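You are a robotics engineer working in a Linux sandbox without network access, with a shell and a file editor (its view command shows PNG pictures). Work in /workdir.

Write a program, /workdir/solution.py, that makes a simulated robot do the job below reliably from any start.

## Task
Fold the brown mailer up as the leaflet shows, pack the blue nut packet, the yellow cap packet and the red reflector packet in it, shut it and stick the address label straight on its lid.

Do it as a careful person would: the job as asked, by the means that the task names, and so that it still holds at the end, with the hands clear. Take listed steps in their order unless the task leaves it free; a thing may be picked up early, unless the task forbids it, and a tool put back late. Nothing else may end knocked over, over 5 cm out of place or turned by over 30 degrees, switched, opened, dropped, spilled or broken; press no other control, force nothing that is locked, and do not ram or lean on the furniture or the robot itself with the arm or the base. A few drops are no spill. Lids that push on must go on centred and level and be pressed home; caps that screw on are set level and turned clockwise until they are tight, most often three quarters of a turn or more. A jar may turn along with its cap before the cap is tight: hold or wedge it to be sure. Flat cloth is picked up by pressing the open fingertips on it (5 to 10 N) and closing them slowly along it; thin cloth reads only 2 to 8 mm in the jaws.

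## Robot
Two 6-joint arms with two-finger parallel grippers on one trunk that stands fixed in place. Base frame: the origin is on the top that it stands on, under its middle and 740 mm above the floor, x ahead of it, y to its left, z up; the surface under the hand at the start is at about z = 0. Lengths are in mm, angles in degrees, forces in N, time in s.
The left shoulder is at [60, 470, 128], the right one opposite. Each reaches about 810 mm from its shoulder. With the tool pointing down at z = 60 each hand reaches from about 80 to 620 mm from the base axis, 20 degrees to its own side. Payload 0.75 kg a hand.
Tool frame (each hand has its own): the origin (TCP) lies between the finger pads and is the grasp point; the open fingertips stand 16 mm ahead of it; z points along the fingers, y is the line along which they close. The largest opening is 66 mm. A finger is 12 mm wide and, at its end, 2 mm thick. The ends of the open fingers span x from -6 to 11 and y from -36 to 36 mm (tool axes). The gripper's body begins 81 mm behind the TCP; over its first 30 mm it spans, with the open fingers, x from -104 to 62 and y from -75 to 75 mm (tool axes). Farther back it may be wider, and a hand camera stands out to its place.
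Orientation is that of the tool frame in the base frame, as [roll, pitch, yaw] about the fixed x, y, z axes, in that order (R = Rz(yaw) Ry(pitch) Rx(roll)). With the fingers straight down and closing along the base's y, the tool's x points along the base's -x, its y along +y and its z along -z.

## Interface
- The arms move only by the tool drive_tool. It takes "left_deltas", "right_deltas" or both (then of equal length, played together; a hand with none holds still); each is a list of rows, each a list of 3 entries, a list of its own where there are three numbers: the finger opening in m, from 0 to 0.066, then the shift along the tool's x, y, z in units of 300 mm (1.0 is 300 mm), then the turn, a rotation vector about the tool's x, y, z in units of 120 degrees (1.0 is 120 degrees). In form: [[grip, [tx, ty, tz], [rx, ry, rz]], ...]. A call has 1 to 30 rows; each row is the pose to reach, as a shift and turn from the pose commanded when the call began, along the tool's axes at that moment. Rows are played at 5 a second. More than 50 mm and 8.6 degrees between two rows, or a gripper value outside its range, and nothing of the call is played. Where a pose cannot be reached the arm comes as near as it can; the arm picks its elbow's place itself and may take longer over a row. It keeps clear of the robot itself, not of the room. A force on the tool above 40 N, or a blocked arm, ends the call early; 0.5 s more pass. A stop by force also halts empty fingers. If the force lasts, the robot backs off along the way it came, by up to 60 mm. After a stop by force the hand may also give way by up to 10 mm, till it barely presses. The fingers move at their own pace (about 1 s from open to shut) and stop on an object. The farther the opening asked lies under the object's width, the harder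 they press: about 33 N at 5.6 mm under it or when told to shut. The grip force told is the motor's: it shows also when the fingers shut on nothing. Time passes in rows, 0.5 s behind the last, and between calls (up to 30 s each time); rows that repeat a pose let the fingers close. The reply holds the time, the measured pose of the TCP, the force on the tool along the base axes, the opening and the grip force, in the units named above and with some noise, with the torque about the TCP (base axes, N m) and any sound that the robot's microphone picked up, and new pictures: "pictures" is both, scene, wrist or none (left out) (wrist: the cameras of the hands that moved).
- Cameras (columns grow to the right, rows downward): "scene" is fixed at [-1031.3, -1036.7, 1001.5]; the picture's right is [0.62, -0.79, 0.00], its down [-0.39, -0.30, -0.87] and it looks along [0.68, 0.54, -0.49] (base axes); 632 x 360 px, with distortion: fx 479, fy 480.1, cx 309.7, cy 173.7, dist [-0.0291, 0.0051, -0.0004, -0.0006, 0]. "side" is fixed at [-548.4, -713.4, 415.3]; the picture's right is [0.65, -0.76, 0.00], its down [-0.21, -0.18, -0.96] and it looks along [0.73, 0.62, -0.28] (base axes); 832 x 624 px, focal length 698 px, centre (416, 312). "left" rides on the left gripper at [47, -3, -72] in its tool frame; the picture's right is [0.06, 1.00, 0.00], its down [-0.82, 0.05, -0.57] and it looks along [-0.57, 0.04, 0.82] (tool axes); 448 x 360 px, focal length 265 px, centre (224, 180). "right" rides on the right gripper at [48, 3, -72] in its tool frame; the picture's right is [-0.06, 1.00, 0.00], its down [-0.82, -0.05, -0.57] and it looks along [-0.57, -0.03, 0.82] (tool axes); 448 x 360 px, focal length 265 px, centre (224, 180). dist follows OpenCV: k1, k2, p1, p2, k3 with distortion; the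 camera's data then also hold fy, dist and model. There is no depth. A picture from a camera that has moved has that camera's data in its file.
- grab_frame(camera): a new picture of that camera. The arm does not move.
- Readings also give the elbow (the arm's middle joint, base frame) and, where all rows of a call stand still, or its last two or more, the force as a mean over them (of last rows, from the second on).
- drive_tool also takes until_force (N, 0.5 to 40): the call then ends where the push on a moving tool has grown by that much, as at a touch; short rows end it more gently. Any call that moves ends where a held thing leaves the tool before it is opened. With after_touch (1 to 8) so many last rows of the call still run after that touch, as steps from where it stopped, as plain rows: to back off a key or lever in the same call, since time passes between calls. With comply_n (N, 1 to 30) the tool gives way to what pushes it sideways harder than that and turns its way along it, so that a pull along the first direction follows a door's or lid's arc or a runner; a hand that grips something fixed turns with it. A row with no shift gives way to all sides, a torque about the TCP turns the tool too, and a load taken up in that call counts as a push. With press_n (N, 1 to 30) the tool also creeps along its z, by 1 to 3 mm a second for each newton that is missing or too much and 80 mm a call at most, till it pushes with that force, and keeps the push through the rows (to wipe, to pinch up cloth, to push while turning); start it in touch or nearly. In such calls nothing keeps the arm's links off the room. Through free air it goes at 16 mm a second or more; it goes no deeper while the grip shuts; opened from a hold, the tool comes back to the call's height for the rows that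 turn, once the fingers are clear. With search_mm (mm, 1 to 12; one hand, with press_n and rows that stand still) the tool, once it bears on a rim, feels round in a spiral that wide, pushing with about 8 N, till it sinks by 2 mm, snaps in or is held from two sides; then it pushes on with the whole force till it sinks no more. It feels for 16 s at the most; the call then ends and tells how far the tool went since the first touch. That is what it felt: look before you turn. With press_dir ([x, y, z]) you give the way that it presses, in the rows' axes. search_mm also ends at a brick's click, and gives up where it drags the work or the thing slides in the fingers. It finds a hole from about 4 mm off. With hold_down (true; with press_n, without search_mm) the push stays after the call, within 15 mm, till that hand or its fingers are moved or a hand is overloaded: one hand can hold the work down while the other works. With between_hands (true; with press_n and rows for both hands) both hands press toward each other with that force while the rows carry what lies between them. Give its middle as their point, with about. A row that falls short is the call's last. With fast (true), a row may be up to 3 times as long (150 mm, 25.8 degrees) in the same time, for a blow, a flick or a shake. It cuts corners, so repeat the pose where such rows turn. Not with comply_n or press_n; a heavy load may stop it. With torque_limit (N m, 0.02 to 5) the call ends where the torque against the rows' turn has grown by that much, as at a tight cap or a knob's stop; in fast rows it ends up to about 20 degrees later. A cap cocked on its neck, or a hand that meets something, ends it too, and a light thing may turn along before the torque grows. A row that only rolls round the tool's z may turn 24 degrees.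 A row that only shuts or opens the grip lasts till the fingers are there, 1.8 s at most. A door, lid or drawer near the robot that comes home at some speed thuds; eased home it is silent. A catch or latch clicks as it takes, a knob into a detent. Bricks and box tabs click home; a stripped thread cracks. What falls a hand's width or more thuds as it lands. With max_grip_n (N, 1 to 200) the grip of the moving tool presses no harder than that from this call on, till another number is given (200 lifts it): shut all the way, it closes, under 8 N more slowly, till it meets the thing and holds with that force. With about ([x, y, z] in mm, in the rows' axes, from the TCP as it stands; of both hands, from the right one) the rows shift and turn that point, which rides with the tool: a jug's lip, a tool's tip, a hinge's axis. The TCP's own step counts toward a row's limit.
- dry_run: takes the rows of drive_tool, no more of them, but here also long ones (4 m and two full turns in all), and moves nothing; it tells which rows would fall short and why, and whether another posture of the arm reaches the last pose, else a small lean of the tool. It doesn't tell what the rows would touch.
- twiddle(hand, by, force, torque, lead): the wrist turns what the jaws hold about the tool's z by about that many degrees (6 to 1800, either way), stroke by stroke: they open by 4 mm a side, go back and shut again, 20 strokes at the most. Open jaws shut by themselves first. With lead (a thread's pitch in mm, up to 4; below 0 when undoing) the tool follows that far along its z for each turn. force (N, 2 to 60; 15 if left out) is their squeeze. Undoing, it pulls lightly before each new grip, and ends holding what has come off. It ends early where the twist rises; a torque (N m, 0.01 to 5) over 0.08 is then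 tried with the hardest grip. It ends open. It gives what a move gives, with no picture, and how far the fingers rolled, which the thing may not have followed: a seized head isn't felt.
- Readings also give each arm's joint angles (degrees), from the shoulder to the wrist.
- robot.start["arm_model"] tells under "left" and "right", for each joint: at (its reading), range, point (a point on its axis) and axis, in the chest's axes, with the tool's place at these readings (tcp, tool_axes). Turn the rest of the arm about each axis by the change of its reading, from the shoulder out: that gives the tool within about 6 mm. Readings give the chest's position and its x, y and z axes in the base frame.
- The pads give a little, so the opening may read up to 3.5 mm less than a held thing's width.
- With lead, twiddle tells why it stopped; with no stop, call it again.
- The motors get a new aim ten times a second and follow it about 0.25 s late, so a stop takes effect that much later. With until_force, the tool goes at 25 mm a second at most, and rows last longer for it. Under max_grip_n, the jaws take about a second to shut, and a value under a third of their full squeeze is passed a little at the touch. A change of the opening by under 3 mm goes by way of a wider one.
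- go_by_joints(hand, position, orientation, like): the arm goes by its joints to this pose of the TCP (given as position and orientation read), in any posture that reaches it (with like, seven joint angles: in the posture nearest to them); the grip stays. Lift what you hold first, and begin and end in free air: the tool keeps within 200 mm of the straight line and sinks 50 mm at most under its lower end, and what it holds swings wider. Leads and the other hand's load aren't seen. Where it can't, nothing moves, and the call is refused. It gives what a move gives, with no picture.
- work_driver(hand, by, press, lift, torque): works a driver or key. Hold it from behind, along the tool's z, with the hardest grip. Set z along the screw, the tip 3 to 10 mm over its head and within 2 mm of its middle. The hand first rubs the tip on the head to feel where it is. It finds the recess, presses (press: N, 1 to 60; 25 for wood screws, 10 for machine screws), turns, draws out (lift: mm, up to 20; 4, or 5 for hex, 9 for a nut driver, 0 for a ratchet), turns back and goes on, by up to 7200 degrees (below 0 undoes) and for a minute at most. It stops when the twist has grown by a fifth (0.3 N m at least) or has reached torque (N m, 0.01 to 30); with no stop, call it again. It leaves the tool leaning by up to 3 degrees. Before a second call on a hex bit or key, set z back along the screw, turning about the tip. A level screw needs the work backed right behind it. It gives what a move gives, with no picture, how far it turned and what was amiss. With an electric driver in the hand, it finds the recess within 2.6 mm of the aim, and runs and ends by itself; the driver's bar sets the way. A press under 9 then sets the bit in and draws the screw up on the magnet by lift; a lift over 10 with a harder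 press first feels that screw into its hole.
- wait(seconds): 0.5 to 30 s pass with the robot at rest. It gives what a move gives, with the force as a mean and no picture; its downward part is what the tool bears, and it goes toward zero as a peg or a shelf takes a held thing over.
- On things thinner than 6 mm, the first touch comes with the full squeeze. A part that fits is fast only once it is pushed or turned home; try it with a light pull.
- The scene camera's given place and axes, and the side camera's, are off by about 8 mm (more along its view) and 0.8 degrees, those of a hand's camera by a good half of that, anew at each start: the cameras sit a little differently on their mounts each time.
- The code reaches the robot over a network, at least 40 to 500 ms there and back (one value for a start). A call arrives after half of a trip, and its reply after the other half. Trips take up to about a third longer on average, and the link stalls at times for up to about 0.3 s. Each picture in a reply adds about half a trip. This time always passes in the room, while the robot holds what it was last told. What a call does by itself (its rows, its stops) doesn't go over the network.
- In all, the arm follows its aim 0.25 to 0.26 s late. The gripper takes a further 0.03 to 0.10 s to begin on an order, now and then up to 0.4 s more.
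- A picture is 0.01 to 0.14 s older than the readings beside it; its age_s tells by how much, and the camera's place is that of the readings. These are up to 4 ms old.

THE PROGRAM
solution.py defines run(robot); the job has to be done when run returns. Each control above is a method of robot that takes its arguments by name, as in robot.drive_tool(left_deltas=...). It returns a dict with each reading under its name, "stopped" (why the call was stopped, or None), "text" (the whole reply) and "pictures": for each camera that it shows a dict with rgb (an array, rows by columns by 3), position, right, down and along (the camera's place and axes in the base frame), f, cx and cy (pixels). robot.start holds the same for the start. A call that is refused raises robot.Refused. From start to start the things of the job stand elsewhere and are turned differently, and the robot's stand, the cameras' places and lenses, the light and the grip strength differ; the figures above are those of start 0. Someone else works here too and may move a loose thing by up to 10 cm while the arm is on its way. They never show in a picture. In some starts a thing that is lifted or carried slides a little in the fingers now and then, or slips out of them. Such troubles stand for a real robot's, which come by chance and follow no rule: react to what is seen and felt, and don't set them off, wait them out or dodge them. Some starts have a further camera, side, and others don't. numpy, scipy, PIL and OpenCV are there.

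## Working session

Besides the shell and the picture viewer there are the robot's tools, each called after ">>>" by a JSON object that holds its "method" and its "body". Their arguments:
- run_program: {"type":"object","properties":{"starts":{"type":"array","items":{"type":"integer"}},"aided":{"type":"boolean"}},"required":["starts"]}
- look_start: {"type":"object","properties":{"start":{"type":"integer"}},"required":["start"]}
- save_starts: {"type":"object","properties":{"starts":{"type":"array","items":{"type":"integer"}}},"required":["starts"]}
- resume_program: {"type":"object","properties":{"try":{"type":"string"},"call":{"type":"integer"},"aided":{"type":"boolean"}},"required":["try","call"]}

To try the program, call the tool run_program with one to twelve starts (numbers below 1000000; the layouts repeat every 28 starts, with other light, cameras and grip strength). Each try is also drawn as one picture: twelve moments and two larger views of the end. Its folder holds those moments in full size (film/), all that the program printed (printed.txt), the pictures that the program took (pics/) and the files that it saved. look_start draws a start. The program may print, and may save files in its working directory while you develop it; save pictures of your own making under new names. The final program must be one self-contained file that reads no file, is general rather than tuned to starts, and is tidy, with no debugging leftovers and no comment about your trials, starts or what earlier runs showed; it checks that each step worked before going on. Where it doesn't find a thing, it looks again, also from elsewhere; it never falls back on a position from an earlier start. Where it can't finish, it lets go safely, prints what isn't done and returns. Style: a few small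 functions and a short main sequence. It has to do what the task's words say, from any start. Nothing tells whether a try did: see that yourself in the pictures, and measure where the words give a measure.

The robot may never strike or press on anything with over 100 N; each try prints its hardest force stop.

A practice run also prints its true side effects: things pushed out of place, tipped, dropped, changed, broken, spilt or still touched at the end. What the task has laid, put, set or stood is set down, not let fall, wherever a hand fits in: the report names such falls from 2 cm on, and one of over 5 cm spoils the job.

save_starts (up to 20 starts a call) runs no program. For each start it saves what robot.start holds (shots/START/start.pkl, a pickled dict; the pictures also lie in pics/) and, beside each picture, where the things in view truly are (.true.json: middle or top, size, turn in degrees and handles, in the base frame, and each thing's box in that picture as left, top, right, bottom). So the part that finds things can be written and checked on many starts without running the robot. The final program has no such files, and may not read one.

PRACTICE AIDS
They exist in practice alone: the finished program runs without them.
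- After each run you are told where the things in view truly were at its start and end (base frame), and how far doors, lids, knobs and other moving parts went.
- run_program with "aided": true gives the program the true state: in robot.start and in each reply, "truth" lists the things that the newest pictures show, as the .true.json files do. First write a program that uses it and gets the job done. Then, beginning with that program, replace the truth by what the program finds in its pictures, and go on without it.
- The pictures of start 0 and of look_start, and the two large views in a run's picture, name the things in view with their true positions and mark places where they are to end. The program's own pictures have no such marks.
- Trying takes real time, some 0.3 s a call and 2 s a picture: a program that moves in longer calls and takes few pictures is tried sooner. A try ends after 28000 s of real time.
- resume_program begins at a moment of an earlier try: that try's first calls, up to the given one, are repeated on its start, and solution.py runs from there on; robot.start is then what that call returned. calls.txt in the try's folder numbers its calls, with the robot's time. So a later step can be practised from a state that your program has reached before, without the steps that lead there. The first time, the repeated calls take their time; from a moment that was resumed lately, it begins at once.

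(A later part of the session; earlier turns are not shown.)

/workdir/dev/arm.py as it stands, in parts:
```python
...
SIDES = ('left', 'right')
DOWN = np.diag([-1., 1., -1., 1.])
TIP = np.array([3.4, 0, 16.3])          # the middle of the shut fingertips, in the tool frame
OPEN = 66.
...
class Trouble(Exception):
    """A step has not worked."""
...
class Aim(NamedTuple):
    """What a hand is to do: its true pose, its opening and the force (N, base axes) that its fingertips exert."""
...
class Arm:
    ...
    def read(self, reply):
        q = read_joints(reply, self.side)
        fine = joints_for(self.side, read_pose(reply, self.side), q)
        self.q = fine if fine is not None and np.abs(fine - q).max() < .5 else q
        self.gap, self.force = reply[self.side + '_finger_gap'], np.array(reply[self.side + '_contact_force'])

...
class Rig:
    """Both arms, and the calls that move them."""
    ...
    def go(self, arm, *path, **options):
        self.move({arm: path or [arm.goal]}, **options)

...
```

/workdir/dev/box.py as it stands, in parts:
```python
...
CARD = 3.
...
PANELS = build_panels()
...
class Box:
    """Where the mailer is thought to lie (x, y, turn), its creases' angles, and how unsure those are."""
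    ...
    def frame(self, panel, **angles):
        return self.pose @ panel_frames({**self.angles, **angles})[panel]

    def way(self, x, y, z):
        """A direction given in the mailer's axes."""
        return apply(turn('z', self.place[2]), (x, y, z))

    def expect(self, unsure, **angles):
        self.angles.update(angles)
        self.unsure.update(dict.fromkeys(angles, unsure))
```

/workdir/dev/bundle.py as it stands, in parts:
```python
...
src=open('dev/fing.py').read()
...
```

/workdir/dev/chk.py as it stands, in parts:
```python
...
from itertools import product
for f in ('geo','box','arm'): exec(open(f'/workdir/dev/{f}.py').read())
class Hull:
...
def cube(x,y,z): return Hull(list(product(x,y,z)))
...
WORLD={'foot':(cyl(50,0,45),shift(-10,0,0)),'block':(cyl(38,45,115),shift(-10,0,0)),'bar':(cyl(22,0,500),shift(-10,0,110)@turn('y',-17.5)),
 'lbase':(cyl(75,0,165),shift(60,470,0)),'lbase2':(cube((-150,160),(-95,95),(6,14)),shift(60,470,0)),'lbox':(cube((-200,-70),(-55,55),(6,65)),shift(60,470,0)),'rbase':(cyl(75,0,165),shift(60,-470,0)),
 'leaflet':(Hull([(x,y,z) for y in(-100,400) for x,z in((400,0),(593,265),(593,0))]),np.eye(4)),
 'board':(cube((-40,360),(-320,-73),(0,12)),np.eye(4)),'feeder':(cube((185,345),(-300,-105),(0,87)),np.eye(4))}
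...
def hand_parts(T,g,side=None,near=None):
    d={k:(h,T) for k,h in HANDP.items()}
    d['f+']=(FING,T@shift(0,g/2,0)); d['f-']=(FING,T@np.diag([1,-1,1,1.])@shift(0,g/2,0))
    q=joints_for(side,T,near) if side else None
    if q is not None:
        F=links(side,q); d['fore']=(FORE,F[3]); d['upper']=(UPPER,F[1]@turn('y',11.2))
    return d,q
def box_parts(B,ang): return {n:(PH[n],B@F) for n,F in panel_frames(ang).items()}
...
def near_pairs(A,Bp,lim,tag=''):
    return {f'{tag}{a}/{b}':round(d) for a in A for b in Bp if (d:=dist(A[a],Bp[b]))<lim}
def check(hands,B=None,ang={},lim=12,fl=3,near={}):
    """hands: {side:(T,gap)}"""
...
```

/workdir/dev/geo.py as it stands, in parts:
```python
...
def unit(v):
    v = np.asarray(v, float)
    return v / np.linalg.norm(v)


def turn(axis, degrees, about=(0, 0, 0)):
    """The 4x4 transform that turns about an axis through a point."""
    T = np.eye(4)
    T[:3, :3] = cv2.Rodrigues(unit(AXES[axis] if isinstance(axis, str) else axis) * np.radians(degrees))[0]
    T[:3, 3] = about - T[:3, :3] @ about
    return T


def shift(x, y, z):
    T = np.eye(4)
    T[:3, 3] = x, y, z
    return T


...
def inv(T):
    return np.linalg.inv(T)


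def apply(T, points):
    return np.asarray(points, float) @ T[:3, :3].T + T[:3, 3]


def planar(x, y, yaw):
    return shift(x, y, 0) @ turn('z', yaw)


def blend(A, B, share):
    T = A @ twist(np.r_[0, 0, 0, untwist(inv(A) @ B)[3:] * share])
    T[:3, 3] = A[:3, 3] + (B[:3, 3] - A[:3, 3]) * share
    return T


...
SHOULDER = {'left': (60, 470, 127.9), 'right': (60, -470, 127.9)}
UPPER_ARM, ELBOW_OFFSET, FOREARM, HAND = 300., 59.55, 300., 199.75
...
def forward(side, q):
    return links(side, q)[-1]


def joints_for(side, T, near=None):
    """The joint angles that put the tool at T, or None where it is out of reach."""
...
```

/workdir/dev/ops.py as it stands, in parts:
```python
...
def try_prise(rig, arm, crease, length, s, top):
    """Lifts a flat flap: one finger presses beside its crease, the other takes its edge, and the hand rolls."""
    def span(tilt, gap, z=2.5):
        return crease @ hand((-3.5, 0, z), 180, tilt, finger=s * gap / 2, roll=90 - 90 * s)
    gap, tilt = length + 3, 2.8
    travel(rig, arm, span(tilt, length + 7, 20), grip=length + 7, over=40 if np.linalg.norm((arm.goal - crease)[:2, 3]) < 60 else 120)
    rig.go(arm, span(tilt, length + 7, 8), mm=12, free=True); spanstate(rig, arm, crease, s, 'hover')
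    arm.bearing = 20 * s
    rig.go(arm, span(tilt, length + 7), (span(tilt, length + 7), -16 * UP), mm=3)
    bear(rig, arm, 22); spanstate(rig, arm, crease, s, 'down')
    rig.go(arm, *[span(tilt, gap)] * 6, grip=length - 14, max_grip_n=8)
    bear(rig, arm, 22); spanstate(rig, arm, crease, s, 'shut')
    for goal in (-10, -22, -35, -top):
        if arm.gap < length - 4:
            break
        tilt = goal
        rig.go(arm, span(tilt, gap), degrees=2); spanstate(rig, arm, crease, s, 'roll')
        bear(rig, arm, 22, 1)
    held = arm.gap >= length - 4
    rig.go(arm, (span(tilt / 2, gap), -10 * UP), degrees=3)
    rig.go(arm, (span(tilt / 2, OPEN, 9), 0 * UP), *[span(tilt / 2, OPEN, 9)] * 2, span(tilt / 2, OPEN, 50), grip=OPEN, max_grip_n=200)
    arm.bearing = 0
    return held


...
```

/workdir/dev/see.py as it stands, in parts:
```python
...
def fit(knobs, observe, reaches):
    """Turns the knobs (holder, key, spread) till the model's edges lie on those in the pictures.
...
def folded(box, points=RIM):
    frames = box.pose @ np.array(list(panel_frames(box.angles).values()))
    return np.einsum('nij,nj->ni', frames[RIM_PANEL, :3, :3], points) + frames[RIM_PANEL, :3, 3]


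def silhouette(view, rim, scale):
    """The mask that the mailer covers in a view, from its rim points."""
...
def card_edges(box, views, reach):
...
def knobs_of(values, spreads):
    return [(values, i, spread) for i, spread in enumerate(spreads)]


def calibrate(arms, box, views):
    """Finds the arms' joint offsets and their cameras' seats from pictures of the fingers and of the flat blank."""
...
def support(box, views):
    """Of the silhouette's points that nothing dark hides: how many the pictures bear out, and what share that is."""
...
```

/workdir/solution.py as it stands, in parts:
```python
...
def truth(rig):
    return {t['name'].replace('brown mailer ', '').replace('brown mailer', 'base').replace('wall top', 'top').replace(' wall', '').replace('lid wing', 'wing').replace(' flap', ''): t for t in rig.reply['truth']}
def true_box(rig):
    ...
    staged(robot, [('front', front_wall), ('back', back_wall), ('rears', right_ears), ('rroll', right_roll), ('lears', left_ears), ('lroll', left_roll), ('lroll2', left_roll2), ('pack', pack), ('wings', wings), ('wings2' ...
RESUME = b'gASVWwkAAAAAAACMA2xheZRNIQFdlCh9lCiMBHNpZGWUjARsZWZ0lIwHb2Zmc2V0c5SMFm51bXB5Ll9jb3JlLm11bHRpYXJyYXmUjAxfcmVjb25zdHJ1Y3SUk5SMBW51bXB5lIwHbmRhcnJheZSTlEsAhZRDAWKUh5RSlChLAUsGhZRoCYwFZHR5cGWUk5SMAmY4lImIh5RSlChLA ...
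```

```bash
cd /workdir; cat > dev/hands.py <<'E'


# ---------------------------------------------------------------- ways to use a hand

UP = np.array([0, 0, 1.])
CLEAR = 260.            # above the open lid
SIGN = {'left': 1, 'right': -1}


def hand(point, heading, tilt, finger=0., roll=0):
    """Tool pose: the tip of a finger (y offset) at point; the fingers lean toward heading and close along it."""
    return shift(*point) @ turn('z', heading - 90) @ turn('x', tilt) @ turn('z', roll) @ DOWN @ shift(*-(TIP + (0, finger, 0)))


def aimed(tip, axis, bracket, finger=0.):
    """Tool pose: a fingertip at tip, the wrist in the direction axis from it, the camera on the side opposite bracket."""
    z = -unit(axis)
    y = unit(np.cross(bracket, z))
    T = shift(*tip)
    T[:3, :3] = np.c_[np.cross(y, z), y, z]
    return T @ shift(*-(TIP + (0, finger, 0)))


def looking(arm, eye, target, heading):
    """Tool pose: the camera at eye, with target above the fingers in its picture; they lie toward heading."""
    z = unit(np.subtract(target, eye))
    x = unit(np.cross(turn('z', heading)[:3, 0], z))
    T = shift(*eye)
    T[:3, :3] = np.c_[x, np.cross(z, x), z]
    return T @ turn('x', -10) @ inv(arm.camera)


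def back(T, mm):
    return T @ shift(0, 0, -mm)


def above(T, z):
    return shift(0, 0, z - T[2, 3]) @ T


def apart(A, B):
    return np.linalg.norm(A[:3, 3] - B[:3, 3])


def steps(a, b, step):
    return np.linspace(a, b, int(np.ceil(abs(b - a) / step)) + 1)


def swing(arm, A, B):
    """The poses from A to B with all joints turning evenly."""
    a, b = joints_for(arm.side, A, arm.q), joints_for(arm.side, B)
    if a is None or b is None:
        raise Trouble(f'the {arm.side} hand cannot reach {B[:3, 3].round()}')
    return [forward(arm.side, q) for q in np.linspace(a, b, int(np.abs(b - a).max() / 6) + 2)[1:]]


def aloft(arm, T, z):
    """T raised to the height z, and drawn toward the shoulder as far as the arm's reach demands."""
    T = above(T, max(T[2, 3], z))
    x, y, rise = apply(T, (0, 0, -HAND)) - SHOULDER[arm.side]
    keep = min(1., np.sqrt(max(590 ** 2 - rise ** 2, 0)) / np.hypot(x, y))
    return shift(x * (keep - 1), y * (keep - 1), 0) @ T


def travel(rig, arm, *path, over=120., grip=None):
    """Up to the height over, across, and down to the path's first pose."""
    A, B = (aloft(arm, T, over) for T in (arm.goal, path[0]))
    rig.go(arm, A, *swing(arm, A, B), *path, free=True, grip=grip, mm=38, degrees=6.5)


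def bear(rig, arm, newtons, tries=3):
    """Trims the downward push till the hand feels that force."""
    for _ in range(tries):
        if abs(newtons - arm.force[2]) < 3:
            return
        rig.go(arm, push=np.r_[arm.aim.push[:2], max(arm.aim.push[2] - (newtons - arm.force[2]) * .8, -newtons - 15)])


def press(rig, arm, T, newtons, over=120.):
    """Sets the shut fingertips down at T."""
    travel(rig, arm, shift(0, 0, 25) @ T, over=over, grip=0)
    rig.go(arm, shift(0, 0, 7) @ T, mm=10, free=True)
    rig.go(arm, T, (T, -.7 * newtons * UP), mm=4)
    bear(rig, arm, newtons)


def let_up(rig, arm, mm=40):
    rig.go(arm, (arm.goal, 0 * UP), shift(0, 0, 5) @ arm.goal, shift(0, 0, mm) @ arm.goal)


def release(rig, arm, mm=50, gap=30):
    rig.go(arm, (arm.goal, 0 * UP), *[(arm.goal, None, gap)] * 3, back(arm.goal, mm), max_grip_n=200)


# ---------------------------------------------------------------- keeping an eye on the mailer

def look(rig, box, *arms):
    """Updates the mailer's place and angles from these arms' cameras. Tells whether the pictures bear it out."""
    views = [rig.view(arm) for arm in arms or rig.arms]
    before = box.place.copy(), dict(box.angles)
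    if track(box, views):
        return True
    for lost in (False, True):
        box.place[:], box.angles = before[0], dict(before[1])
        if lost:
            search(box, views, 140, 44)
        for name in box.unsure:
            scan(box, views, name)
        if track(box, views):
            return True
    box.place[:], box.angles = before
    return False


def watch(rig, box, arm, place=None, shifted=(0, 0, 0)):
    """Takes a free hand out of the way, to where its camera sees the mailer (at a place where it is going to be)."""
    s, target = SIGN[arm.side], apply(planar(*(box.place if place is None else place)), (25, 0, 55))
    eye = np.array([200 if s < 0 else 235, np.clip(target[1] + 245 * s, -230, 400), 335]) + shifted
    T = looking(arm, eye, target, np.degrees(np.arctan2(*(target - eye)[1::-1])))
    if apart(T, arm.goal) > 25 or arm.aim.grip < OPEN:
        travel(rig, arm, T, over=CLEAR if box.angles['back'] > 20 else 150)
        rig.grip(arm, OPEN, 4 if arm.gap < OPEN - 5 else 1)


def inspect(rig, box, *arms):
    """Looks at the mailer with these free hands, from elsewhere too if need be."""
    for shifted in ((0, 0, 0), (60, 0, 15), (-35, 0, 30)):
        for arm in arms or rig.arms:
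            watch(rig, box, arm, shifted=shifted)
        if look(rig, box, *arms):
            return
    raise Trouble('the mailer is not where or as it should be')


def approach(rig, box, arm, pose, **options):
    """Goes to a pose in the mailer's frame, and again while the mailer turns out to lie elsewhere."""
    for _ in range(4):
        travel(rig, arm, box.pose @ pose, **options)
        if not look(rig, box):
            inspect(rig, box)
        if apart(box.pose @ pose, arm.goal) < 10:
            return
    raise Trouble('the mailer does not stay in place')


def pinch(rig, box, arm, pose, gap, run=45, over=CLEAR, check=True):
    """Pinches card at a pose in the mailer's frame, and gives that pose back."""
    if check:
        approach(rig, box, arm, back(pose, run), grip=gap, over=over)
    else:
        travel(rig, arm, box.pose @ back(pose, run), grip=gap, over=over)
    rig.go(arm, box.pose @ back(pose, run - 8), box.pose @ pose, mm=12)
    rig.grip(arm, 0, 6 if gap > 50 else 5)
    if arm.gap < .7:
        raise Trouble('the fingers shut on nothing')
    return pose


def slide(rig, box, arm, held, place):
    """Slides the mailer by the wall that the hand holds, and holds it down. Gives the hand's pose in its frame."""
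    other = rig.other(arm)
    watch(rig, box, other, place)
    rig.go(arm, (arm.goal, 0 * UP), planar(*place) @ held, mm=10, degrees=2)
    rig.go(arm, push=-10 * UP)
    box.place[:] = place
    inspect(rig, box, other)
    return inv(box.pose) @ arm.goal
E
cat >> dev/see.py <<'E'


def track(box, views):
    """Fits the mailer's place and its bent creases to the pictures. Tells whether they bear it out."""
    bent = [(box.angles, name, spread) for name, spread in box.unsure.items()]
    unsure = fit(knobs_of(box.place, (8, 8, 3)) + bent, lambda reach: card_edges(box, views, reach), (20, 12, 7, 4, 3))
    hits, share = support(box, views)
    if hits < 40 or share < .8:
        return False
    box.unsure.update(zip(box.unsure, np.maximum(unsure[3:], 3)))
    return True


def scan(box, views, name):
    """Gives a crease that angle at which the mailer covers the most card and the least background."""
    expected, scores = box.angles[name], {}
    for box.angles[name] in [expected, *range(0, 111, 6)]:
        rim = folded(box)
        cover = sum((silhouette(view, rim, 1) * view.card).sum() for view in views)
        scores[box.angles[name]] = cover - 8 * abs(box.angles[name] - expected)
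    box.angles[name] = float(max(scores, key=scores.get))
E
cat > dev/fold.py <<'E'


# ---------------------------------------------------------------- folding

SURVEY = {'left': ((270, 100, 250, 60), (170, 340, 330, 90), (260, 380, 240, 15), (160, 350, 340, 165), (175, 160, 250, -165)),
          'right': ((310, -130, 240, 75), (180, -90, 330, 165), (260, -20, 270, 110), (215, 50, 320, -45))}


def survey(rig, box):
    """Finds the flat blank, and learns from it where the hands truly are."""
    box.place[:] = 150, 100, 0
    seen = search(box, [rig.view()], 250, 180) > .7
    if not seen:
        box.place[:] = 150, 100, 0
    for arm in rig.arms:
        watch(rig, box, arm)
    if not seen and max(search(box, [rig.view(arm)], 250, 180) for arm in rig.arms[::-1]) < .7:
        raise Trouble('the flat mailer is not to be seen')
    views = []
    for arm in rig.arms:
        for *eye, heading in SURVEY[arm.side]:
            travel(rig, arm, looking(arm, eye, apply(box.pose, (60, 0, 0)), heading), grip=OPEN, over=0)
            views.append(rig.view(arm))
        watch(rig, box, arm)
        rig.grip(arm, 12)
        views.append(rig.view(arm))
        rig.grip(arm, OPEN)
    calibrate(rig.arms, box, views)
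    for arm in rig.arms:
        arm.aim = arm.aim._replace(pose=arm.pose)
    if support(box, views)[1] < .85:
        raise Trouble('the pictures of the flat mailer do not agree')


def lever(rig, arm, crease, length, s, top):
    """One finger presses beside a flat flap's crease, the other takes its edge, and the hand rolls."""
    def span(tilt, gap, z=2.5):
        return crease @ hand((-3.5, 0, z), 180, tilt, finger=s * gap / 2, roll=90 - 90 * s)
    gap, tilt = length + 3, 2.8
    rig.go(arm, span(tilt, length + 7, 14), span(tilt, length + 7, 8), mm=12, free=True)
    arm.bearing = 20 * s
    rig.go(arm, span(tilt, length + 7), (span(tilt, length + 7), -16 * UP), mm=3)
    bear(rig, arm, 22)
    try:
        rig.go(arm, *[span(tilt, gap)] * 6, grip=length - 14, max_grip_n=8)
        bear(rig, arm, 22)
        for goal in (-10, -22, -35, -top):
            if arm.gap < length - 4:
                break
            tilt = goal
            rig.go(arm, span(tilt, gap), degrees=2)
            bear(rig, arm, 22, 1)
        rig.go(arm, (span(tilt / 2, gap), -10 * UP), degrees=3)
    except Stopped:
        pass
    rig.go(arm, (span(tilt / 2, OPEN, 9), 0 * UP), *[span(tilt / 2, OPEN, 9)] * 2, span(tilt / 2, OPEN, 50), grip=OPEN, max_grip_n=200)
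    arm.bearing = 0
    return tilt


def prise(rig, box, name, crease, length, s, top):
    """Breaks a flat flap's crease, so that its edge stands off the table."""
    for _ in range(5):
        if box.angles[name] > 11:
            return
        approach(rig, box, rig.left, crease @ hand((-3.5, 0, 22), 180, 2.8, finger=s * (length + 7) / 2, roll=90 - 90 * s),
                 grip=length + 7, over=40 if apart(rig.left.goal, box.pose @ crease) < 90 else 120)
        tilt = lever(rig, rig.left, box.pose @ crease, length, s, top)
        box.expect(10, **{name: max(-tilt * .48, 0)})
        if not look(rig, box):
            inspect(rig, box)
    if box.angles[name] <= 11:
        raise Trouble(f'the {name} flap would not lift')


def in_plane(point, inward, s):
    """The tool in a flat panel's plane, its fingertips at point."""
    return hand((*point, CARD / 2), inward, 90, roll=90 - 90 * s)


def local(box, panel, **angles):
    return inv(box.pose) @ box.frame(panel, **angles)


def front_wall(rig, box):
    """Lifts the front wall, draws the blank into the clear by it, and folds it far over: it springs back."""
    arm, grasp = rig.left, in_plane((-95, 45), 0, 1)

    def at(angle):
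        return box.frame('front', front=angle) @ grasp
    prise(rig, box, 'front', planar(-56.5, 45, 180), 59, 1, 38)
    first = max(box.angles['front'], 36)
    pinch(rig, box, arm, local(box, 'front', front=first) @ grasp, 44, 30, 90, check=False)
    start = at(first + 6)
    box.place[:] = 70, 195, 15
    rig.go(arm, start, at(first + 6), mm=8, degrees=2)
    box.expect(5, front=first + 4)
    if look(rig, box, rig.right):
        grasp = inv(box.frame('front', front=first + 6)) @ arm.goal
    rig.go(arm, *[at(a) for a in steps(first + 6, 125, 5)], push=-2 * UP)
    rig.go(arm, (at(135), -6 * UP), (at(140), -12 * UP), *[(at(144), -18 * UP)] * 3, degrees=3)
    box.expect(8, front=79)
    rig.go(arm, (at(130), 0 * UP), *[at(a) for a in steps(130, 79, 6)])
    release(rig, arm, 40, 25)


def back_wall(rig, box):
    """Draws the tuck flap over the base, which folds the back wall, while the other hand holds the blank down."""
    arm, grasp = rig.left, in_plane((255, 20), 180, -1)

    def at(back, lid, tuck):
        return box.frame('tuck', back=back, lid=lid, tuck=tuck) @ grasp
    if box.angles['back'] < 10:
        prise(rig, box, 'tuck', planar(225, 0, 0), 52, -1, 45)
    press(rig, rig.right, box.pose @ hand((0, -172, CARD), 90, 33), 25)
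    first = box.angles['back']
    lift = [at(a, np.interp(a, (0, 30), (0, 12)), np.interp(a, (0, 40, 110, 140), (50, 30, 10, 5))) for a in steps(first, 144, 4)]
    pinch(rig, box, arm, inv(box.pose) @ lift[0], 52, 30, 90 + 2 * first, check=False)
    box.expect(8, back=76, lid=2, tuck=20)
    rig.go(arm, *lift, *[lift[-1]] * 2, mm=15)
    rig.go(arm, *[at(a, np.interp(a, (78, 144), (2, 12)), np.interp(a, (78, 144), (20, 5))) for a in steps(144, 78, 5)])
    release(rig, arm, 35, 25)
    let_up(rig, rig.right, 120)


def grab_front(rig, box, check=True):
    pose = local(box, 'front') @ in_plane((-89, 72), -20, 1)
    return pinch(rig, box, rig.left, pose, 36, check=check)


def grab_side(rig, box, arm, x=-15, lean=0., check=True):
    """Pinches the finished side wall on the hand's own side."""
    pose = aimed((x, SIGN[arm.side] * 94.6, 32 + 25 * lean), (-lean, 0, 1), (-1, 0, 0))
    return pinch(rig, box, arm, pose, 34, 50, 130, check)


# For each small flap the strokes that fold it: (its angle, the hand's lean outward, its lean inward, its roll).
STROKES = {
    'right_back_ear': [[(0, .9, -.1, -14), (30, .9, 0, -14), (60, .9, .28, -14), (90, .75, .55, -14), (166, .5, .8, -14)]],
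    'right_front_ear': [[(0, .35, 0, 0), (60, .5, .17, 0), (164, .5, .42, 0)]],
    'left_back_ear': [[(0, 1, -.35, 20), (75, 1.1, .35, -25)], [(22, .25, .9, 100), (168, .3, .9, 100)]],
    'left_front_ear': [[(0, .3, 0, -50), (80, .4, -.12, -70), (120, .4, -.05, -80), (160, .3, .2, -90)]],
    'left_wing': [[(48, .6, .2, 0), (85, .55, .5, 0), (170, .6, 1.25, 65)]],
    'right_wing': [[(48, .6, .2, 10), (85, .6, .5, 20), (170, .8, 1.25, 75)]]}


def sprung(angle):
    """Where a flap comes to rest that was folded to this angle."""
    return max(.545 * (angle - 8), 0)


def stroke_pose(box, flap, stroke, angle, off=3.):
    parent, crease, _, _ = PANELS[flap]
    W, (along, r) = box.frame(parent), {'front': (-78.5, 40), 'back': (78.5, 40), 'lid': (162, 37)}[parent]
    out, up, inward = W[:3, 1] * np.sign(crease[1]), W[:3, 0] * np.sign(along), W[:3, 2]
    angles, *columns = np.array(stroke).T
    lean_out, lean_in, roll = (np.interp(angle, angles, c) for c in columns)
    a, roll = np.radians([angle, roll])
    tip = (apply(W, (along, crease[1], CARD / 2)) + out * (r * np.cos(a) + off * np.sin(a))
           + inward * (r * np.sin(a) - off * np.cos(a)))
    return aimed(tip, up + out * lean_out + inward * lean_in, inward * np.sin(roll) - out * np.cos(roll))


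def fold_flap(rig, box, arm, flap):
    """Pushes an ear or a wing round with the fingertips, so far that it springs back to square."""
    for stroke in STROKES[flap][-1 if box.angles[flap] > 30 else 0:]:
        def at(angle, off=3.):
            return stroke_pose(box, flap, stroke, angle, off)
        first, top = stroke[0][0], stroke[-1][0]
        travel(rig, arm, back(at(first, 24), 50) if first else shift(0, 0, 50) @ at(0, 28), grip=0, over=85 if first else 130)
        rig.go(arm, at(first, 24 - first / 2), free=True)
        box.expect(12, **{flap: sprung(top)})
        rig.go(arm, *[at(a) for a in steps(first, top, 6)], mm=8)
        rig.go(arm, *[at(a) for a in steps(top, sprung(top) - 18, 10)], back(at(sprung(top) - 18, 8), 50), mm=12)


def ears(rig, box, arm):
    holder = rig.other(arm)
    if arm is rig.right:
        slide(rig, box, holder, grab_front(rig, box), (215, 168, 0))
    else:
        slide(rig, box, holder, grab_side(rig, box, holder), (228, 48, 0))
    for wall in ('back', 'front'):
        if box.angles[f'{arm.side}_{wall}_ear'] < 72:
            fold_flap(rig, box, arm, f'{arm.side}_{wall}_ear')
    release(rig, holder)


def side_hand(box, s, tip, tilt, finger, roll=0):
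    """The hand over a side wall, closing across it; finger: how far outward of its middle the fingertip at tip is."""
    return aimed(tip, UP + box.way(0, s, 0) * np.tan(np.radians(tilt)), (box.pose @ turn('z', roll))[:3, 0] * -1, finger * -s)


def rolling(box, s, angle, tilt=35., finger=33., roll=0):
    """The hand whose fingertip pushes the side flap, for the sum of the flap's three angles."""
    outer, over = min(angle, 90), max(angle - 90, 0)
    side, top = SIDES[s < 0], min(over / 2, 66)
    F = box.frame(side + '_inner', **{side + '_outer': outer, side + '_top': top, side + '_inner': over - top})
    return side_hand(box, s, apply(F, (-15, s * np.interp(angle, (90, 170, 270), (200, 207, 190)), -1)), tilt, finger, roll)


def raise_side(rig, box, arm, held):
    """The holder tips the mailer, so that a finger gets under the side flap and stands it up."""
    holder, s = rig.other(arm), SIGN[arm.side]
    edge, roll = (221, 0) if s < 0 else (-100, 25)

    def tipped(share):
        return box.pose @ turn('x', s * share * np.degrees(np.arcsin(68 / (221 + abs(edge)))), (0, edge, 0))

    def at(angle):
        return rolling(box, s, angle, roll=np.interp(angle, (35, 92), (roll, 0)))
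    aside, hook = shift(*box.way(0, 34, 0)), side_hand(box, s, apply(tipped(1), (-15, s * 199, -26)), 35, 33, roll)
    rig.go(holder, (holder.goal, 0 * UP), (aside if s < 0 else np.eye(4)) @ tipped(1) @ held, degrees=1.5, mm=6)
    travel(rig, arm, hook if s < 0 else aside @ hook, grip=OPEN, over=160)
    rig.move({holder: [tipped(1) @ held], arm: [hook]}, mm=8)
    shares = np.linspace(.1, 1, 10)
    rig.move({holder: [tipped(1 - t) @ held for t in shares], arm: [blend(hook, at(35), t) for t in shares]})
    rig.go(holder, push=-8 * UP)
    box.expect(15, **{arm.side + '_outer': 40})
    rig.go(arm, *[at(a) for a in steps(35, 92, 5)], mm=10)


def astride_side(box, s, tilt, gap):
    return side_hand(box, s, apply(box.pose, (-15, s * 99.5, 33)), tilt, gap / 2)


def roll_over(rig, box, arm):
    """Rolls the standing flap over the ears, changing fingers on the way, and squeezes it into a double wall."""
    s = SIGN[arm.side]
    box.expect(15, **{arm.side + '_outer': 58, arm.side + '_top': 55, arm.side + '_inner': 42})
    rig.go(arm, *[rolling(box, s, a, np.interp(a, (90, 150), (35, 40))) for a in steps(92, 150, 5)], mm=10)
    rig.go(arm, *[(rolling(box, s, 150, 40, g / 2), None, g) for g in steps(OPEN, 0, 9)])
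    rig.go(arm, rolling(box, s, 150, 18, 0), *[(rolling(box, s, 150, 18, -g / 2), None, g) for g in steps(0, OPEN, 9)])
    rig.go(arm, *[rolling(box, s, a, np.interp(a, (150, 215), (18, 0)), -33) for a in steps(150, 245, 5)], mm=10)
    rig.go(arm, *[(blend(arm.goal, astride_side(box, s, -6, 18), i / 6), None, OPEN - 8 * i) for i in range(1, 7)])
    rig.go(arm, *[astride_side(box, s, -6, 16)] * 4, grip=0, max_grip_n=14)


def seat(rig, box, arm, clicks):
    """Works the squeezed wall till its tabs click into the base, and presses it home."""
    s = SIGN[arm.side]
    for lean in (9, 13, 16):
        if rig.clicks >= clicks + 2:
            break
        for tilt in (2, lean, 0):
            rig.go(arm, astride_side(box, s, tilt, arm.gap), degrees=3)
        if rig.clicks < clicks + 2:
            T = arm.goal
            rig.go(arm, (T, -24 * UP), T @ turn('y', -8 * s, TIP), T @ turn('y', 3 * s, TIP), T, (T, 0 * UP), degrees=3)
        if arm.gap < 10:
            break
    T, y = arm.goal, apply(inv(box.pose) @ arm.pose, TIP)[1]
    rig.go(arm, T, T, max_grip_n=7)
    rig.go(arm, *[(T, -10 * UP, 16)] * 3, (T, 0 * UP, 24), back(T, 50), max_grip_n=200)
    T = side_hand(box, s, apply(box.pose, (-15, y - s * 1.5, 63)), 0, 0)
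    rig.go(arm, *[shift(0, 0, 12) @ T] * 3, grip=0, free=True)
    rig.go(arm, T, (T, -22 * UP), T, mm=3)
    let_up(rig, arm)
    if rig.clicks >= clicks + 2:
        box.locked.add(arm.side)
        box.expect(3, front=91, back=85, **{arm.side + '_' + name: angle for name, angle in
                                             (('front_ear', 90), ('back_ear', 90), ('outer', 90), ('top', 83), ('inner', 97))})


def right_wall(rig, box):
    """The roll only goes home over upright ears, so the left hand stands up the back wall, then the front wall."""
    holder, arm, clicks = *rig.arms, rig.clicks
    held = local(box, 'back', back=72) @ aimed((103, 76, CARD / 2), (.42, 1, 0), (1, 0, 0))
    pinch(rig, box, holder, held, 56, 80, 230)
    raise_side(rig, box, arm, held)
    rig.go(holder, box.pose @ turn('y', -19, (56.5, 0, 1.5)) @ held, degrees=3)
    roll_over(rig, box, arm)
    release(rig, holder, 80)
    box.expect(5, back=85)
    held = grab_front(rig, box, check=False)
    rig.go(holder, (holder.goal, -6 * UP), box.pose @ turn('y', 91 - box.angles['front'], (-56.5, 0, 1.5)) @ held, degrees=2)
    seat(rig, box, arm, clicks)
    release(rig, holder)


def left_wall(rig, box):
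    arm, holder, clicks = *rig.arms, rig.clicks
    raise_side(rig, box, arm, slide(rig, box, holder, grab_side(rig, box, holder), (240, 58, 8)))
    roll_over(rig, box, arm)
    seat(rig, box, arm, clicks)
    if 'left' in box.locked:
        rig.go(arm, shift(-30, 60, 0) @ arm.goal)
        slide(rig, box, holder, inv(box.pose) @ holder.goal, (228, 48, 0))
    release(rig, holder)


def wing(rig, box, arm):
    """Breaks a wing's crease in a pinch (a push would bend the lid instead), then pushes it round."""
    holder, s, flap = rig.other(arm), SIGN[arm.side], arm.side + '_wing'

    def at(angle):
        return local(box, flap, **{flap: angle}) @ aimed((187, s * 117, CARD / 2), (1, s * .55, 0), (0, -s, 0))
    grab_side(rig, box, holder, *((-24, .4) if s > 0 else ()))
    rig.go(holder, push=-10 * UP)
    inspect(rig, box, arm)
    if box.angles[flap] < 50:
        first = box.angles[flap]
        pinch(rig, box, arm, at(first), 30, 50, 230, check=False)
        box.expect(12, **{flap: sprung(110)})
        rig.go(arm, *[box.pose @ at(a) for a in (*steps(first, 110, 5), *steps(110, 61, 6))])
        release(rig, arm, 45, 20)
        rig.go(arm, shift(*box.way(0, s * 40, 0)) @ arm.goal)
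    fold_flap(rig, box, arm, flap)
    rig.go(arm, shift(*box.way(-30, s * 40, 0)) @ arm.goal)
    release(rig, holder)
    rig.go(holder, shift(*box.way(-30, -s * 60, 0)) @ holder.goal)


def tuck(rig, box):
    """Bends the tuck flap, and by it the lid, so that the lid leans over the box."""
    arm, holder = rig.arms

    def at(lid, angle):
        return box.frame('tuck', lid=lid, tuck=angle) @ in_plane((250, 35), 210, -1)
    grab_side(rig, box, holder, -24, .4)
    rig.go(holder, push=-10 * UP)
    inspect(rig, box, arm)
    lid, first = box.angles['lid'], box.angles['tuck']
    pinch(rig, box, arm, inv(box.pose) @ at(lid, first), 44, 55, check=False)
    box.expect(10, tuck=54)
    rig.go(arm, *[at(lid, a) for a in (*steps(first, 105, 5), *steps(105, 45, 6))])
    release(rig, holder)
    rig.go(holder, shift(*box.way(-30, -60, 0)) @ holder.goal)
    watch(rig, box, holder)
    box.expect(10, lid=26)
    rig.go(arm, *[(at(a, 45), -7 * UP) for a in steps(lid, 55, 2.5)])
    rig.go(arm, *[(at(a, 56), 0 * UP) for a in steps(50, 33, 4)])
    release(rig, arm, 95, 24)


def shut(rig, box):
    """With the right hand behind the box, one finger steers the tuck flap in, and the other presses the lid down."""
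    arm, stop = rig.arms

    def astride(tip, finger, gap):
        return aimed(tip, box.way(-.27, 0, 1), box.way(0, -1, 0), finger * gap / 2)

    def closing(a):
        share = np.interp(a, (lid, level - 38), (0, 1))
        tip = apply(box.frame('tuck', lid=a, tuck=angle + (120 - angle) * share), (261, 0, 0))
        return astride(tip, -1, 44), box.way(6, 0, -2) * share
    lid, angle, level = box.angles['lid'], box.angles['tuck'], 180 - box.angles['back']
    behind = box.pose @ aimed((60, 0, 45), (.75, -.6, 1), (0, 1, 0))
    travel(rig, stop, shift(*box.way(20, -20, 50)) @ behind, grip=0, over=250)
    rig.go(stop, shift(*box.way(10, 0, 0)) @ behind, behind, mm=15)
    travel(rig, arm, shift(0, 0, 30) @ closing(lid)[0], grip=44, over=230)
    rig.go(arm, closing(lid)[0], mm=10)
    box.expect(15, lid=45, tuck=50)
    path = [closing(a) for a in steps(lid, level - 38, 2)]
    rig.move({arm: path, stop: [(behind, box.way(-3, 0, 0) * t) for t in np.linspace(0, 1, len(path))]})
    rig.go(arm, *[closing(a) for a in steps(level - 38, level - 21, 2)])
    rear = apply(arm.goal, TIP + (0, 22, 0))
    rig.move({arm: [(astride(rear, 1, g), -2 * UP, g) for g in steps(44, OPEN, 4)], stop: [(behind, 0 * UP)]})
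    spot = apply(inv(box.frame('lid', lid=level - 21)), rear) * (1, 1, 0)
    rig.go(arm, *[astride(apply(box.frame('lid', lid=a), spot), 1, OPEN) for a in steps(level - 21, level, 2)])
    rig.go(arm, push=-10 * UP)
    box.expect(15, lid=92, tuck=86, back=88)
    let_up(rig, arm, 90)
    rig.go(stop, shift(*box.way(20, -20, 120)) @ stop.goal)
E
cat > dev/main.py <<'E'


# ---------------------------------------------------------------- the job

def withdraw(rig):
    """Lets go of the mailer after a step that failed."""
    for arm in rig.arms:
        arm.bearing = 0
        if arm.goal[2, 3] < 215:
            try:
                release(rig, arm, 45, min(max(arm.gap + 20, 30), OPEN))
            except Trouble as trouble:
                print(trouble)


def plan(rig, box):
    """The steps: what each is called, what does it, and what shows that it is done."""
    left, right = rig.arms

    def bent(angle, *names):
        return lambda: all(box.angles[name] > angle for name in names)
    return (
        ('front wall', lambda: front_wall(rig, box), bent(68, 'front')),
        ('back wall', lambda: back_wall(rig, box), bent(64, 'back')),
        ('right ears', lambda: ears(rig, box, right), bent(72, 'right_back_ear', 'right_front_ear')),
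        ('right wall', lambda: right_wall(rig, box), lambda: 'right' in box.locked),
        ('left ears', lambda: ears(rig, box, left), bent(72, 'left_back_ear', 'left_front_ear')),
        ('left wall', lambda: left_wall(rig, box), lambda: 'left' in box.locked),
        ('right wing', lambda: wing(rig, box, right), bent(78, 'right_wing')),
        ('left wing', lambda: wing(rig, box, left), bent(78, 'left_wing')),
        ('tuck flap', lambda: tuck(rig, box), lambda: box.angles['tuck'] > 44 and box.angles['lid'] > 15),
        ('lid', lambda: shut(rig, box), bent(82, 'lid')))


def attempt(rig, box, name, do, done):
    for _ in range(TRIES):
        try:
            do()
        except Trouble as trouble:
            print(f'{name}: {trouble}')
            withdraw(rig)
        inspect(rig, box)
        if done():
            return True
    return False
TRIES = 2
E
cat > dev/dbg.py <<'E'

# ======== development overlay
import pickle, base64, inspect as _insp, time as _time
np.set_printoptions(precision=1, suppress=True, linewidth=170)
LOG = open('log.txt', 'w'); LOOKS = []
def log(*a): print(*a, file=LOG, flush=True)
def arr(v, d=0): return '[' + ' '.join(f'{x:.{d}f}' for x in v).replace('-0 ', '0 ') + ']'
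def short(k): return k.replace('left_', 'L').replace('right_', 'R').replace('_', '')
class Dev:
    truth = {}; old = {}; rig = None; box = None
    def __init__(s, robot, n): s.r, s.n, s.start = robot, n, robot.start; s.note(robot.start)
    def note(s, r):
        Dev.now = {t['name'].replace('brown mailer ', '').replace('brown mailer', 'base').replace('wall top', 'top').replace(' wall', '').replace('lid wing', 'wing').replace(' flap', '').replace(' ', '_'): t for t in r.get('truth', [])}
        Dev.truth.update(Dev.now); Dev.reply = r
    def __getattr__(s, k):
        def f(**a):
            s.n += 1; r = getattr(s.r, k)(**a); s.note(r)
            if r.get('heard'): log('SOUND', s.n, r['heard'])
            if r.get('stopped'): log('STOP', s.n, r['stopped'][:130]); print('STOP', s.n, where(), r['stopped'][:110])
            return r
        return f
def where():
    fr = [f.function + ':' + str(f.lineno) for f in _insp.stack(0) if f.function not in ('go', 'move', 'play', 'f', 'where', 'state', '<lambda>', 'grip', '_play', '_look', 'attempt', 'run', '_track') and 'solution' in f.filename]
    return '<'.join([fr[0]] + [x.split(':')[0] for x in fr[1:3]]) if fr else ''
def true_place():
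    m = Dev.truth['base']; return np.array([*m['centre'][:2], (m['yaw'] + 180) % 180 - 90])
def true_angles(): return {k: t['now'] for k, t in Dev.truth.items() if 'now' in t}
def state(arms):
    known = 'base' in Dev.truth
    B = planar(*true_place()) if known else Dev.box.pose
    s = f"{Dev.rig.robot.n} {where()} t={Dev.reply.get('clock', 0):.0f}" + (f" box={arr(true_place())}t{Dev.truth['base']['tilt']}" if known else '')
    for a in arms: s += f" {a.side[0].upper()}{arr(apply(inv(B) @ a.pose, TIP))} e{arr(a.pose[:3, 3] - a.goal[:3, 3])} F{arr(a.force)} g={a.gap}"
    ch = {k: round(v) for k, v in true_angles().items() if abs(v - Dev.old.get(k, 0)) > 1.5}; Dev.old.update(ch)
    log(s, ' '.join(f'{short(k)}={v}' for k, v in sorted(ch.items())))
_play0, _view0, _look0, _track0 = Rig.play, Rig.view, look, track
def _play(s, tracks, **o):
    try: _play0(s, tracks, **o)
    finally: state(tracks)
def _view(s, arm=None):
    v = _view0(s, arm); p = dict(Dev.reply['pictures'][arm.side if arm else 'scene']); p['rgb'] = cv2.imencode('.png', p['rgb'])[1]
    Dev.views.append((p, arm and arm.side, v.q, v.gap, s.robot.n)); return v
Dev.views = []
def keep(kind, prior=None):
    LOOKS.append(dict(kind=kind, where=where(), n=Dev.rig.robot.n, views=Dev.views, prior=prior, cal={a.side: (a.offsets.copy(), a.seat.copy(), a.mount) for a in Dev.rig.arms}, truth=pickle.loads(pickle.dumps(Dev.truth)), fresh=list(Dev.now)))
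    Dev.views = []
    with open('looks.pkl', 'ab') as f: pickle.dump(LOOKS.pop(), f)
def _track(box, views):
    ok = _track0(box, views); Dev.sup.append('%d/%.2f' % support(box, views)); return ok
def _look(rig, box, *arms):
    if Dev.views: keep('other')
    prior = pickle.loads(pickle.dumps(box.__dict__)); Dev.sup = []; t = _time.process_time()
    ok = _look0(rig, box, *arms); keep('look', prior)
    s = f"{rig.robot.n} LOOK {where()} {''.join(a.side[0] for a in arms or rig.arms)} {'ok' if ok else 'BAD'} {' '.join(Dev.sup)} {_time.process_time() - t:.1f}s"
    if 'base' in Dev.truth:
        tr = true_angles(); s += f" err={arr(box.place - true_place(), 1)} " + ' '.join(f'{short(k)}={v:.0f}({tr[k]:.0f})' for k, v in box.angles.items() if k in tr and abs(v - tr[k]) > 3)
    else: s += f" {arr(box.place, 1)} " + ' '.join(f'{short(k)}={v:.0f}' for k, v in box.angles.items() if k in box.unsure and abs(v - Dev.old.get(k, 0)) > 2); Dev.old.update(box.angles)
    log(s)
    if not ok: print(s)
    return ok
Rig.play, Rig.view, look, track = _play, _view, _look, _track
def run(robot):
    marks, first = {}, None
    start = robot.start
    if RESUME:
        first, (n, arms, boxd, clicks) = pickle.loads(base64.b64decode(RESUME))
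        start['pictures'] = {a['side']: dict(position=(0, 0, 0), right=(1, 0, 0), down=(0, 1, 0), along=(0, 0, 1)) for a in arms}
    Dev.rig = rig = Rig(Dev(robot, n if RESUME else 0)); Dev.box = box = Box()
    if RESUME:
        box.__dict__.update(boxd); rig.clicks = clicks
        for a, d in zip(rig.arms, arms): a.__dict__.update(d); a.aim = Aim(*d['aim'])
    else:
        survey(rig, box); keep('survey'); log('cal', *[arr(v, 2) for a in rig.arms for v in (a.offsets, a.seat)], arr(box.place - true_place(), 1) if 'base' in Dev.truth else '')
    done = []
    try:
        for name, do, ok in plan(rig, box):
            if first and name != first: continue
            first = None
            marks[name] = pickle.loads(pickle.dumps((rig.robot.n, [{**a.__dict__, 'aim': tuple(a.aim)} for a in rig.arms], box.__dict__, rig.clicks)))
            pickle.dump(marks, open('marks.pkl', 'wb')); log('==', name, rig.robot.n)
            if name == UNTIL: break
            if not attempt(rig, box, name, do, ok): print('FAILED', name); break
            done.append(name)
    except Trouble as t: print('GAVE UP', name, t)
    if Dev.views: keep('other')
    print('done', len(done), done[-1:], 'cpu', round(_time.process_time()))
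E
cat > dev/mk.sh <<'E'
#!/bin/sh
# [UNTIL=step] mk.sh [TRY MARK [STEP]]
cd /workdir; cat dev/geo.py dev/box.py dev/see.py dev/arm.py dev/hands.py dev/fold.py $(ls dev/goods.py 2>/dev/null) dev/main.py dev/dbg.py > solution.py
python3 - "$1" "$2" "${3:-$2}" "$UNTIL" >> solution.py <<'P'
import sys,pickle,base64,glob
t,s,n,u=sys.argv[1:]
print('UNTIL =',repr(u))
if t:
    d=glob.glob(f'runs/{t}*')[0]; m=pickle.load(open(d+'/marks.pkl','rb'))[s]
    print('RESUME =',base64.b64encode(pickle.dumps((n,m)))); print('resume',d[5:],'call',m[0],file=sys.stderr)
else: print('RESUME = None')
P
python3 -m py_compile solution.py
E
mkdir -p dev/old; mv dev/e[0-9]*.py dev/ops.py dev/bot0.py dev/kin0.py dev/lib0.py dev/rect*.py dev/flat.py dev/fing.py dev/bundle.py dev/old/
cat > dev/dry.py <<'E'
"""dry.py LAYOUTS [function filters]: runs the steps without physics; reports reach and collisions per call."""
import sys,pickle,inspect,json,glob,os
sys.path.insert(0,'/workdir/dev'); os.makedirs('/tmp/dry',exist_ok=True); os.chdir('/tmp/dry')
import numpy as np, chk, types
S=types.ModuleType('S'); src=open('/workdir/solution.py').read(); src=src[:src.index('# ======== dev')]; exec(compile(src,'solution.py','exec'),S.__dict__)
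FILT=[a for a in sys.argv[2:]]; seen={}
class Fake(S.Rig):
    def play(s,tracks,**o):
        s.capped=o.get('max_grip_n',8 if s.capped else 200)<100
        fr=[f for f in inspect.stack(0) if f.filename=='solution.py' and f.function not in('go','move','run','grip','<lambda>')]
        on=not FILT or any(f.function in FILT for f in fr)
        worst={}; qs={a.side:[] for a in tracks}
        for i in range(max(map(len,tracks.values()))):
            for a,t in tracks.items():
                aim=t[min(i,len(t)-1)]; q=S.joints_for(a.side,aim.pose,a.q)
                if q is None: worst[a.side+' UNREACH']=0
                else:
                    if np.abs(q-a.q).max()>25: worst[a.side+' JUMP']=-int(np.abs(q-a.q).max())
                    a.q=q; qs[a.side].append(q)
                a.aim=aim; a.gap=max(aim.grip,3)+(17 if s.capped and aim.grip<60 else 0); a.force=-aim.push
            if on and (i%2==0 or i==len(t)-1):
                out,_=chk.check({a.side:(a.goal,a.gap) for a in s.arms},near={a.side:a.q for a in s.arms},lim=8)
                if s.panels:
                    bp=chk.box_parts(s.box.pose,s.box.angles)
                    for a in tracks: out.update(chk.near_pairs(chk.hand_parts(a.goal,a.gap)[0],bp,5,a.side[0].upper()+':'))
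                for k,v in out.items(): worst[k]=min(v,worst.get(k,99))
        s.rows+=i+3.5; s.calls+=1
        if any(f.function=='seat' for f in fr): s.clicks+=1
        for side,q in qs.items():
            if q:
                q=np.array(q)
                for k,v in (('q5lo',np.abs(q[:,4]).min()-18),('q46',165-np.abs(q[:,[3,5]]).max()),('q5hi',120-q[:,4].max()),('q3lo',q[:,2].min()-34),('q3hi',170-q[:,2].max())):
                    if v<0: worst[side[0]+k]=int(v)
        if on:
            key='<'.join(f'{f.function}:{f.lineno}' for f in fr[:3])
            for k,v in worst.items():
                d=seen.setdefault(key,{}); d[k]=min(d.get(k,(99,)),(v,s.n))
    capped=False; panels=False; rows=0; calls=0
    def move(s,paths,grip=None,push=None,mm=30,degrees=6,free=False,**o):
        s.panels=free and any(f.function=='travel' for f in inspect.stack(0)[:4]); return super().move(paths,grip,push,mm,degrees,False,**o)
    def view(s,arm=None): s.pics+=1
    pics=0
def look(rig,box,*a): rig.pics+=len(a or rig.arms); return True
S.look=look; S.calibrate=lambda *a:0; S.support=lambda *a:(99,1)
for n in (range(28) if sys.argv[1]=='all' else map(int,sys.argv[1].split(','))):
    class Rb: start=pickle.load(open(f'/workdir/shots/{n}/start.pkl','rb'))
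    T={t['name']:t for f in glob.glob(f'/workdir/shots/{n}/pics/*.true.json') for t in json.load(open(f))['things']}; m=T['brown mailer']
    chk.place_world(T)
    def search(box,*a): box.place[:]=*m['centre'][:2],(m['yaw']+180)%180-90; return 1
    S.search=search; S.TRUTH=T
    if os.path.exists('/workdir/dev/dryx.py'): exec(open('/workdir/dev/dryx.py').read())
    rig=Fake(Rb); rig.n=n; rig.box=box=S.Box()
    try:
        S.survey(rig,box)
        for name,do,done in S.plan(rig,box):
            if name==os.environ.get('UNTIL'): break
            do(); S.inspect(rig,box)
    except S.Trouble as t: print(n,'TROUBLE',t,[f'{f.function}:{f.lineno}' for f in inspect.trace(0)][-4:])
for k,d in seen.items(): print(k,' '.join(f'{a}={v}'+(f'@{n}' if sys.argv[1]!='0' else '') for a,(v,n) in d.items()))
print('calls',rig.calls,'sim s',round(rig.rows*.2),'pics',rig.pics)
E
cat >> dev/chk.py <<'E'
def place_world(T):
    f=T['label feeder']; F=planar(*f['centre'][:2],f['yaw']+90); l=T['mailer leaflet']
    WORLD['feeder']=(cube((-59,59),(-60,60),(0,87)),F); WORLD['board']=(cube((-290,70),(-85,85),(0,12)),F)
    WORLD['leaflet']=(Hull([(x,y,z) for y in(-210,210) for x,z in((-96,0),(96,265),(96,0))]),planar(*l['centre'][:2],l['yaw']+90))
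E
sed -i "s/^for f in ('geo','box','arm'): exec/for f in ('geo','box','see','arm'): exec/" dev/chk.py
sh dev/mk.sh; time python3 dev/dry.py 0
```

```text
travel:658<watch:711<survey:781 LR:motor/bracket=18
lever:799<prise:825<front_wall:848 L:f-/table=-1
bear:666<lever:800<prise:825 L:f-/table=-1 L:f+/table=0
lever:802<prise:825<front_wall:848 L:f-/table=-1
lever:799<prise:825<back_wall:871 L:f+/table=0
lever:802<prise:825<back_wall:871 L:f+/table=0
travel:658<fold_flap:927<ears:942 R:f+/right_wing=-1 R:f-/right_wing=4 L:f+/left_wing=0 L:f-/left_wing=-2
fold_flap:928<ears:942 R:rail/block=9
roll_over:992<right_wall:1029 rq3lo=-4
roll_over:993<right_wall:1029 rq3lo=-3
travel:658<approach:728<pinch:739 L:cam/tuck=4
fold_flap:930<wing:1065 LR:bracket/rail=14
fold_flap:931<wing:1065 LR:bracket/rail=14
tuck:1083 LR:bracket/rail=10
calls 253 sim s 678 pics 62
real	0m14.845s
user	0m14.468s
sys	0m0.161s
```

```bash
cd /workdir; python3 - <<'E'
s=open('dev/fold.py').read()
s=s.replace("""        travel(rig, arm, back(at(first, 24), 50) if first else shift(0, 0, 50) @ at(0, 28), grip=0, over=85 if first else 130)
""","""        outside = back(at(first, 24), 50) if first else shift(*box.way(0, SIGN[arm.side] * 40, 30)) @ at(0, 28)
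        travel(rig, arm, outside, grip=0, over=85)
""").replace("pinch(rig, box, holder, held, 56, 80, 230)","pinch(rig, box, holder, held, 56, 80)")
open('dev/fold.py','w').write(s)
s=open('dev/dry.py').read()
s=s.replace("                for k,v in out.items(): worst","""                if fr[0].function=='front_wall' and 'mm' not in o and s.carry is not None and s.left.gap<5:
                    Bx=s.left.goal@S.inv(s.carry); out.update({k:v for k,v in chk.near_pairs(chk.box_parts(Bx,s.box.angles),{k:v for k,v in chk.WORLD.items() if k!='lbase2'},8,'box:').items()})
                for k,v in out.items(): worst""").replace("    capped=False;","    carry=None; capped=False;").replace("        s.panels=free","        s.carry=S.inv(s.lastpose)@paths[s.left][0] if mm==8 and degrees==2 else None; s.lastpose=s.box.pose\n        s.panels=free")
open('dev/dry.py','w').write(s)
E
sh dev/mk.sh; python3 dev/dry.py 0 | grep -v table; time UNTIL='back wall' python3 dev/dry.py all
```

```text
travel:658<watch:711<survey:781 LR:motor/bracket=18
front_wall:853 box:left_inner/lbase=-9 box:right_front_ear/foot=-10
fold_flap:929<ears:943 R:rail/block=9
roll_over:993<right_wall:1030 rq3lo=-4
roll_over:994<right_wall:1030 rq3lo=-3
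travel:658<approach:728<pinch:739 L:cam/tuck=4
fold_flap:931<wing:1066 LR:bracket/rail=14
fold_flap:932<wing:1066 LR:bracket/rail=14
tuck:1084 LR:bracket/rail=10
calls 253 sim s 676 pics 62Traceback (most recent call last):
  File "/workdir/dev/dry.py", line 51, in <module>
    chk.place_world(T)
    ~~~~~~~~~~~~~~~^^^
  File "/workdir/dev/chk.py", line 79, in place_world
    f=T['label feeder']; F=planar(*f['centre'][:2],f['yaw']+90); l=T['mailer leaflet']
                                                                   ~^^^^^^^^^^^^^^^^^^
KeyError: 'mailer leaflet'

real	0m7.854s
user	0m7.937s
sys	0m0.091s
```

```bash
cd /workdir; python3 - <<'E'
s=open('dev/dry.py').read()
s=s.replace("Bx=s.left.goal@S.inv(s.carry);","Bx=s.left.goal@S.inv(s.carry); Bx=S.planar(Bx[0,3],Bx[1,3],np.degrees(np.arctan2(Bx[1,0],Bx[0,0]))) if Bx[2,2]>.9999 else S.shift(900,900,0);").replace("chk.box_parts(Bx,s.box.angles)","chk.box_parts(Bx,{'front':40})")
open('dev/dry.py','w').write(s)
s=open('dev/chk.py').read()
s=s.replace("l=T['mailer leaflet']","l=T.get('mailer leaflet',dict(centre=(490,150),yaw=-90))")
open('dev/chk.py','w').write(s)
E
time UNTIL='back wall' python3 dev/dry.py all
```

```text
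travel:658<watch:711<survey:781 LR:motor/bracket=10@2
lever:799<prise:825<front_wall:848 L:f-/table=-1@0
bear:666<lever:800<prise:825 L:f-/table=-1@0
lever:802<prise:825<front_wall:848 L:f-/table=-1@0
front_wall:853 box:left_inner/lbase=-3@0 box:right_front_ear/foot=-16@5 box:left_inner/lbox=3@15 box:tuck/leaflet=-1@3 box:right_outer/foot=-3@5 box:right_top/foot=-3@4 box:right_inner/foot=-3@4 box:left_front_ear/lbase=5@10 L:rail/lbase2=10@25
travel:658<pinch:741<front_wall:850 L:bracket/block=8@3 L:bracket/bar=10@3 L:rail/lbox=10@10 L:cam/lbox=9@10
pinch:742<front_wall:850 L:cam/lbox=8@10 L:rail/lbase2=6@10 L:f-/lbase2=8@10
pinch:743<front_wall:850 L:rail/lbase2=6@10 L:cam/lbox=9@10
travel:658<survey:779 rq3lo=0@14 LR:motor/bracket=11@17
calls 42 sim s 137 pics 19
real	1m11.350s
user	1m10.783s
sys	0m0.305s
```

```bash
cd /workdir
UNTIL='right ears' sh dev/mk.sh
```

```text
(no output)
```

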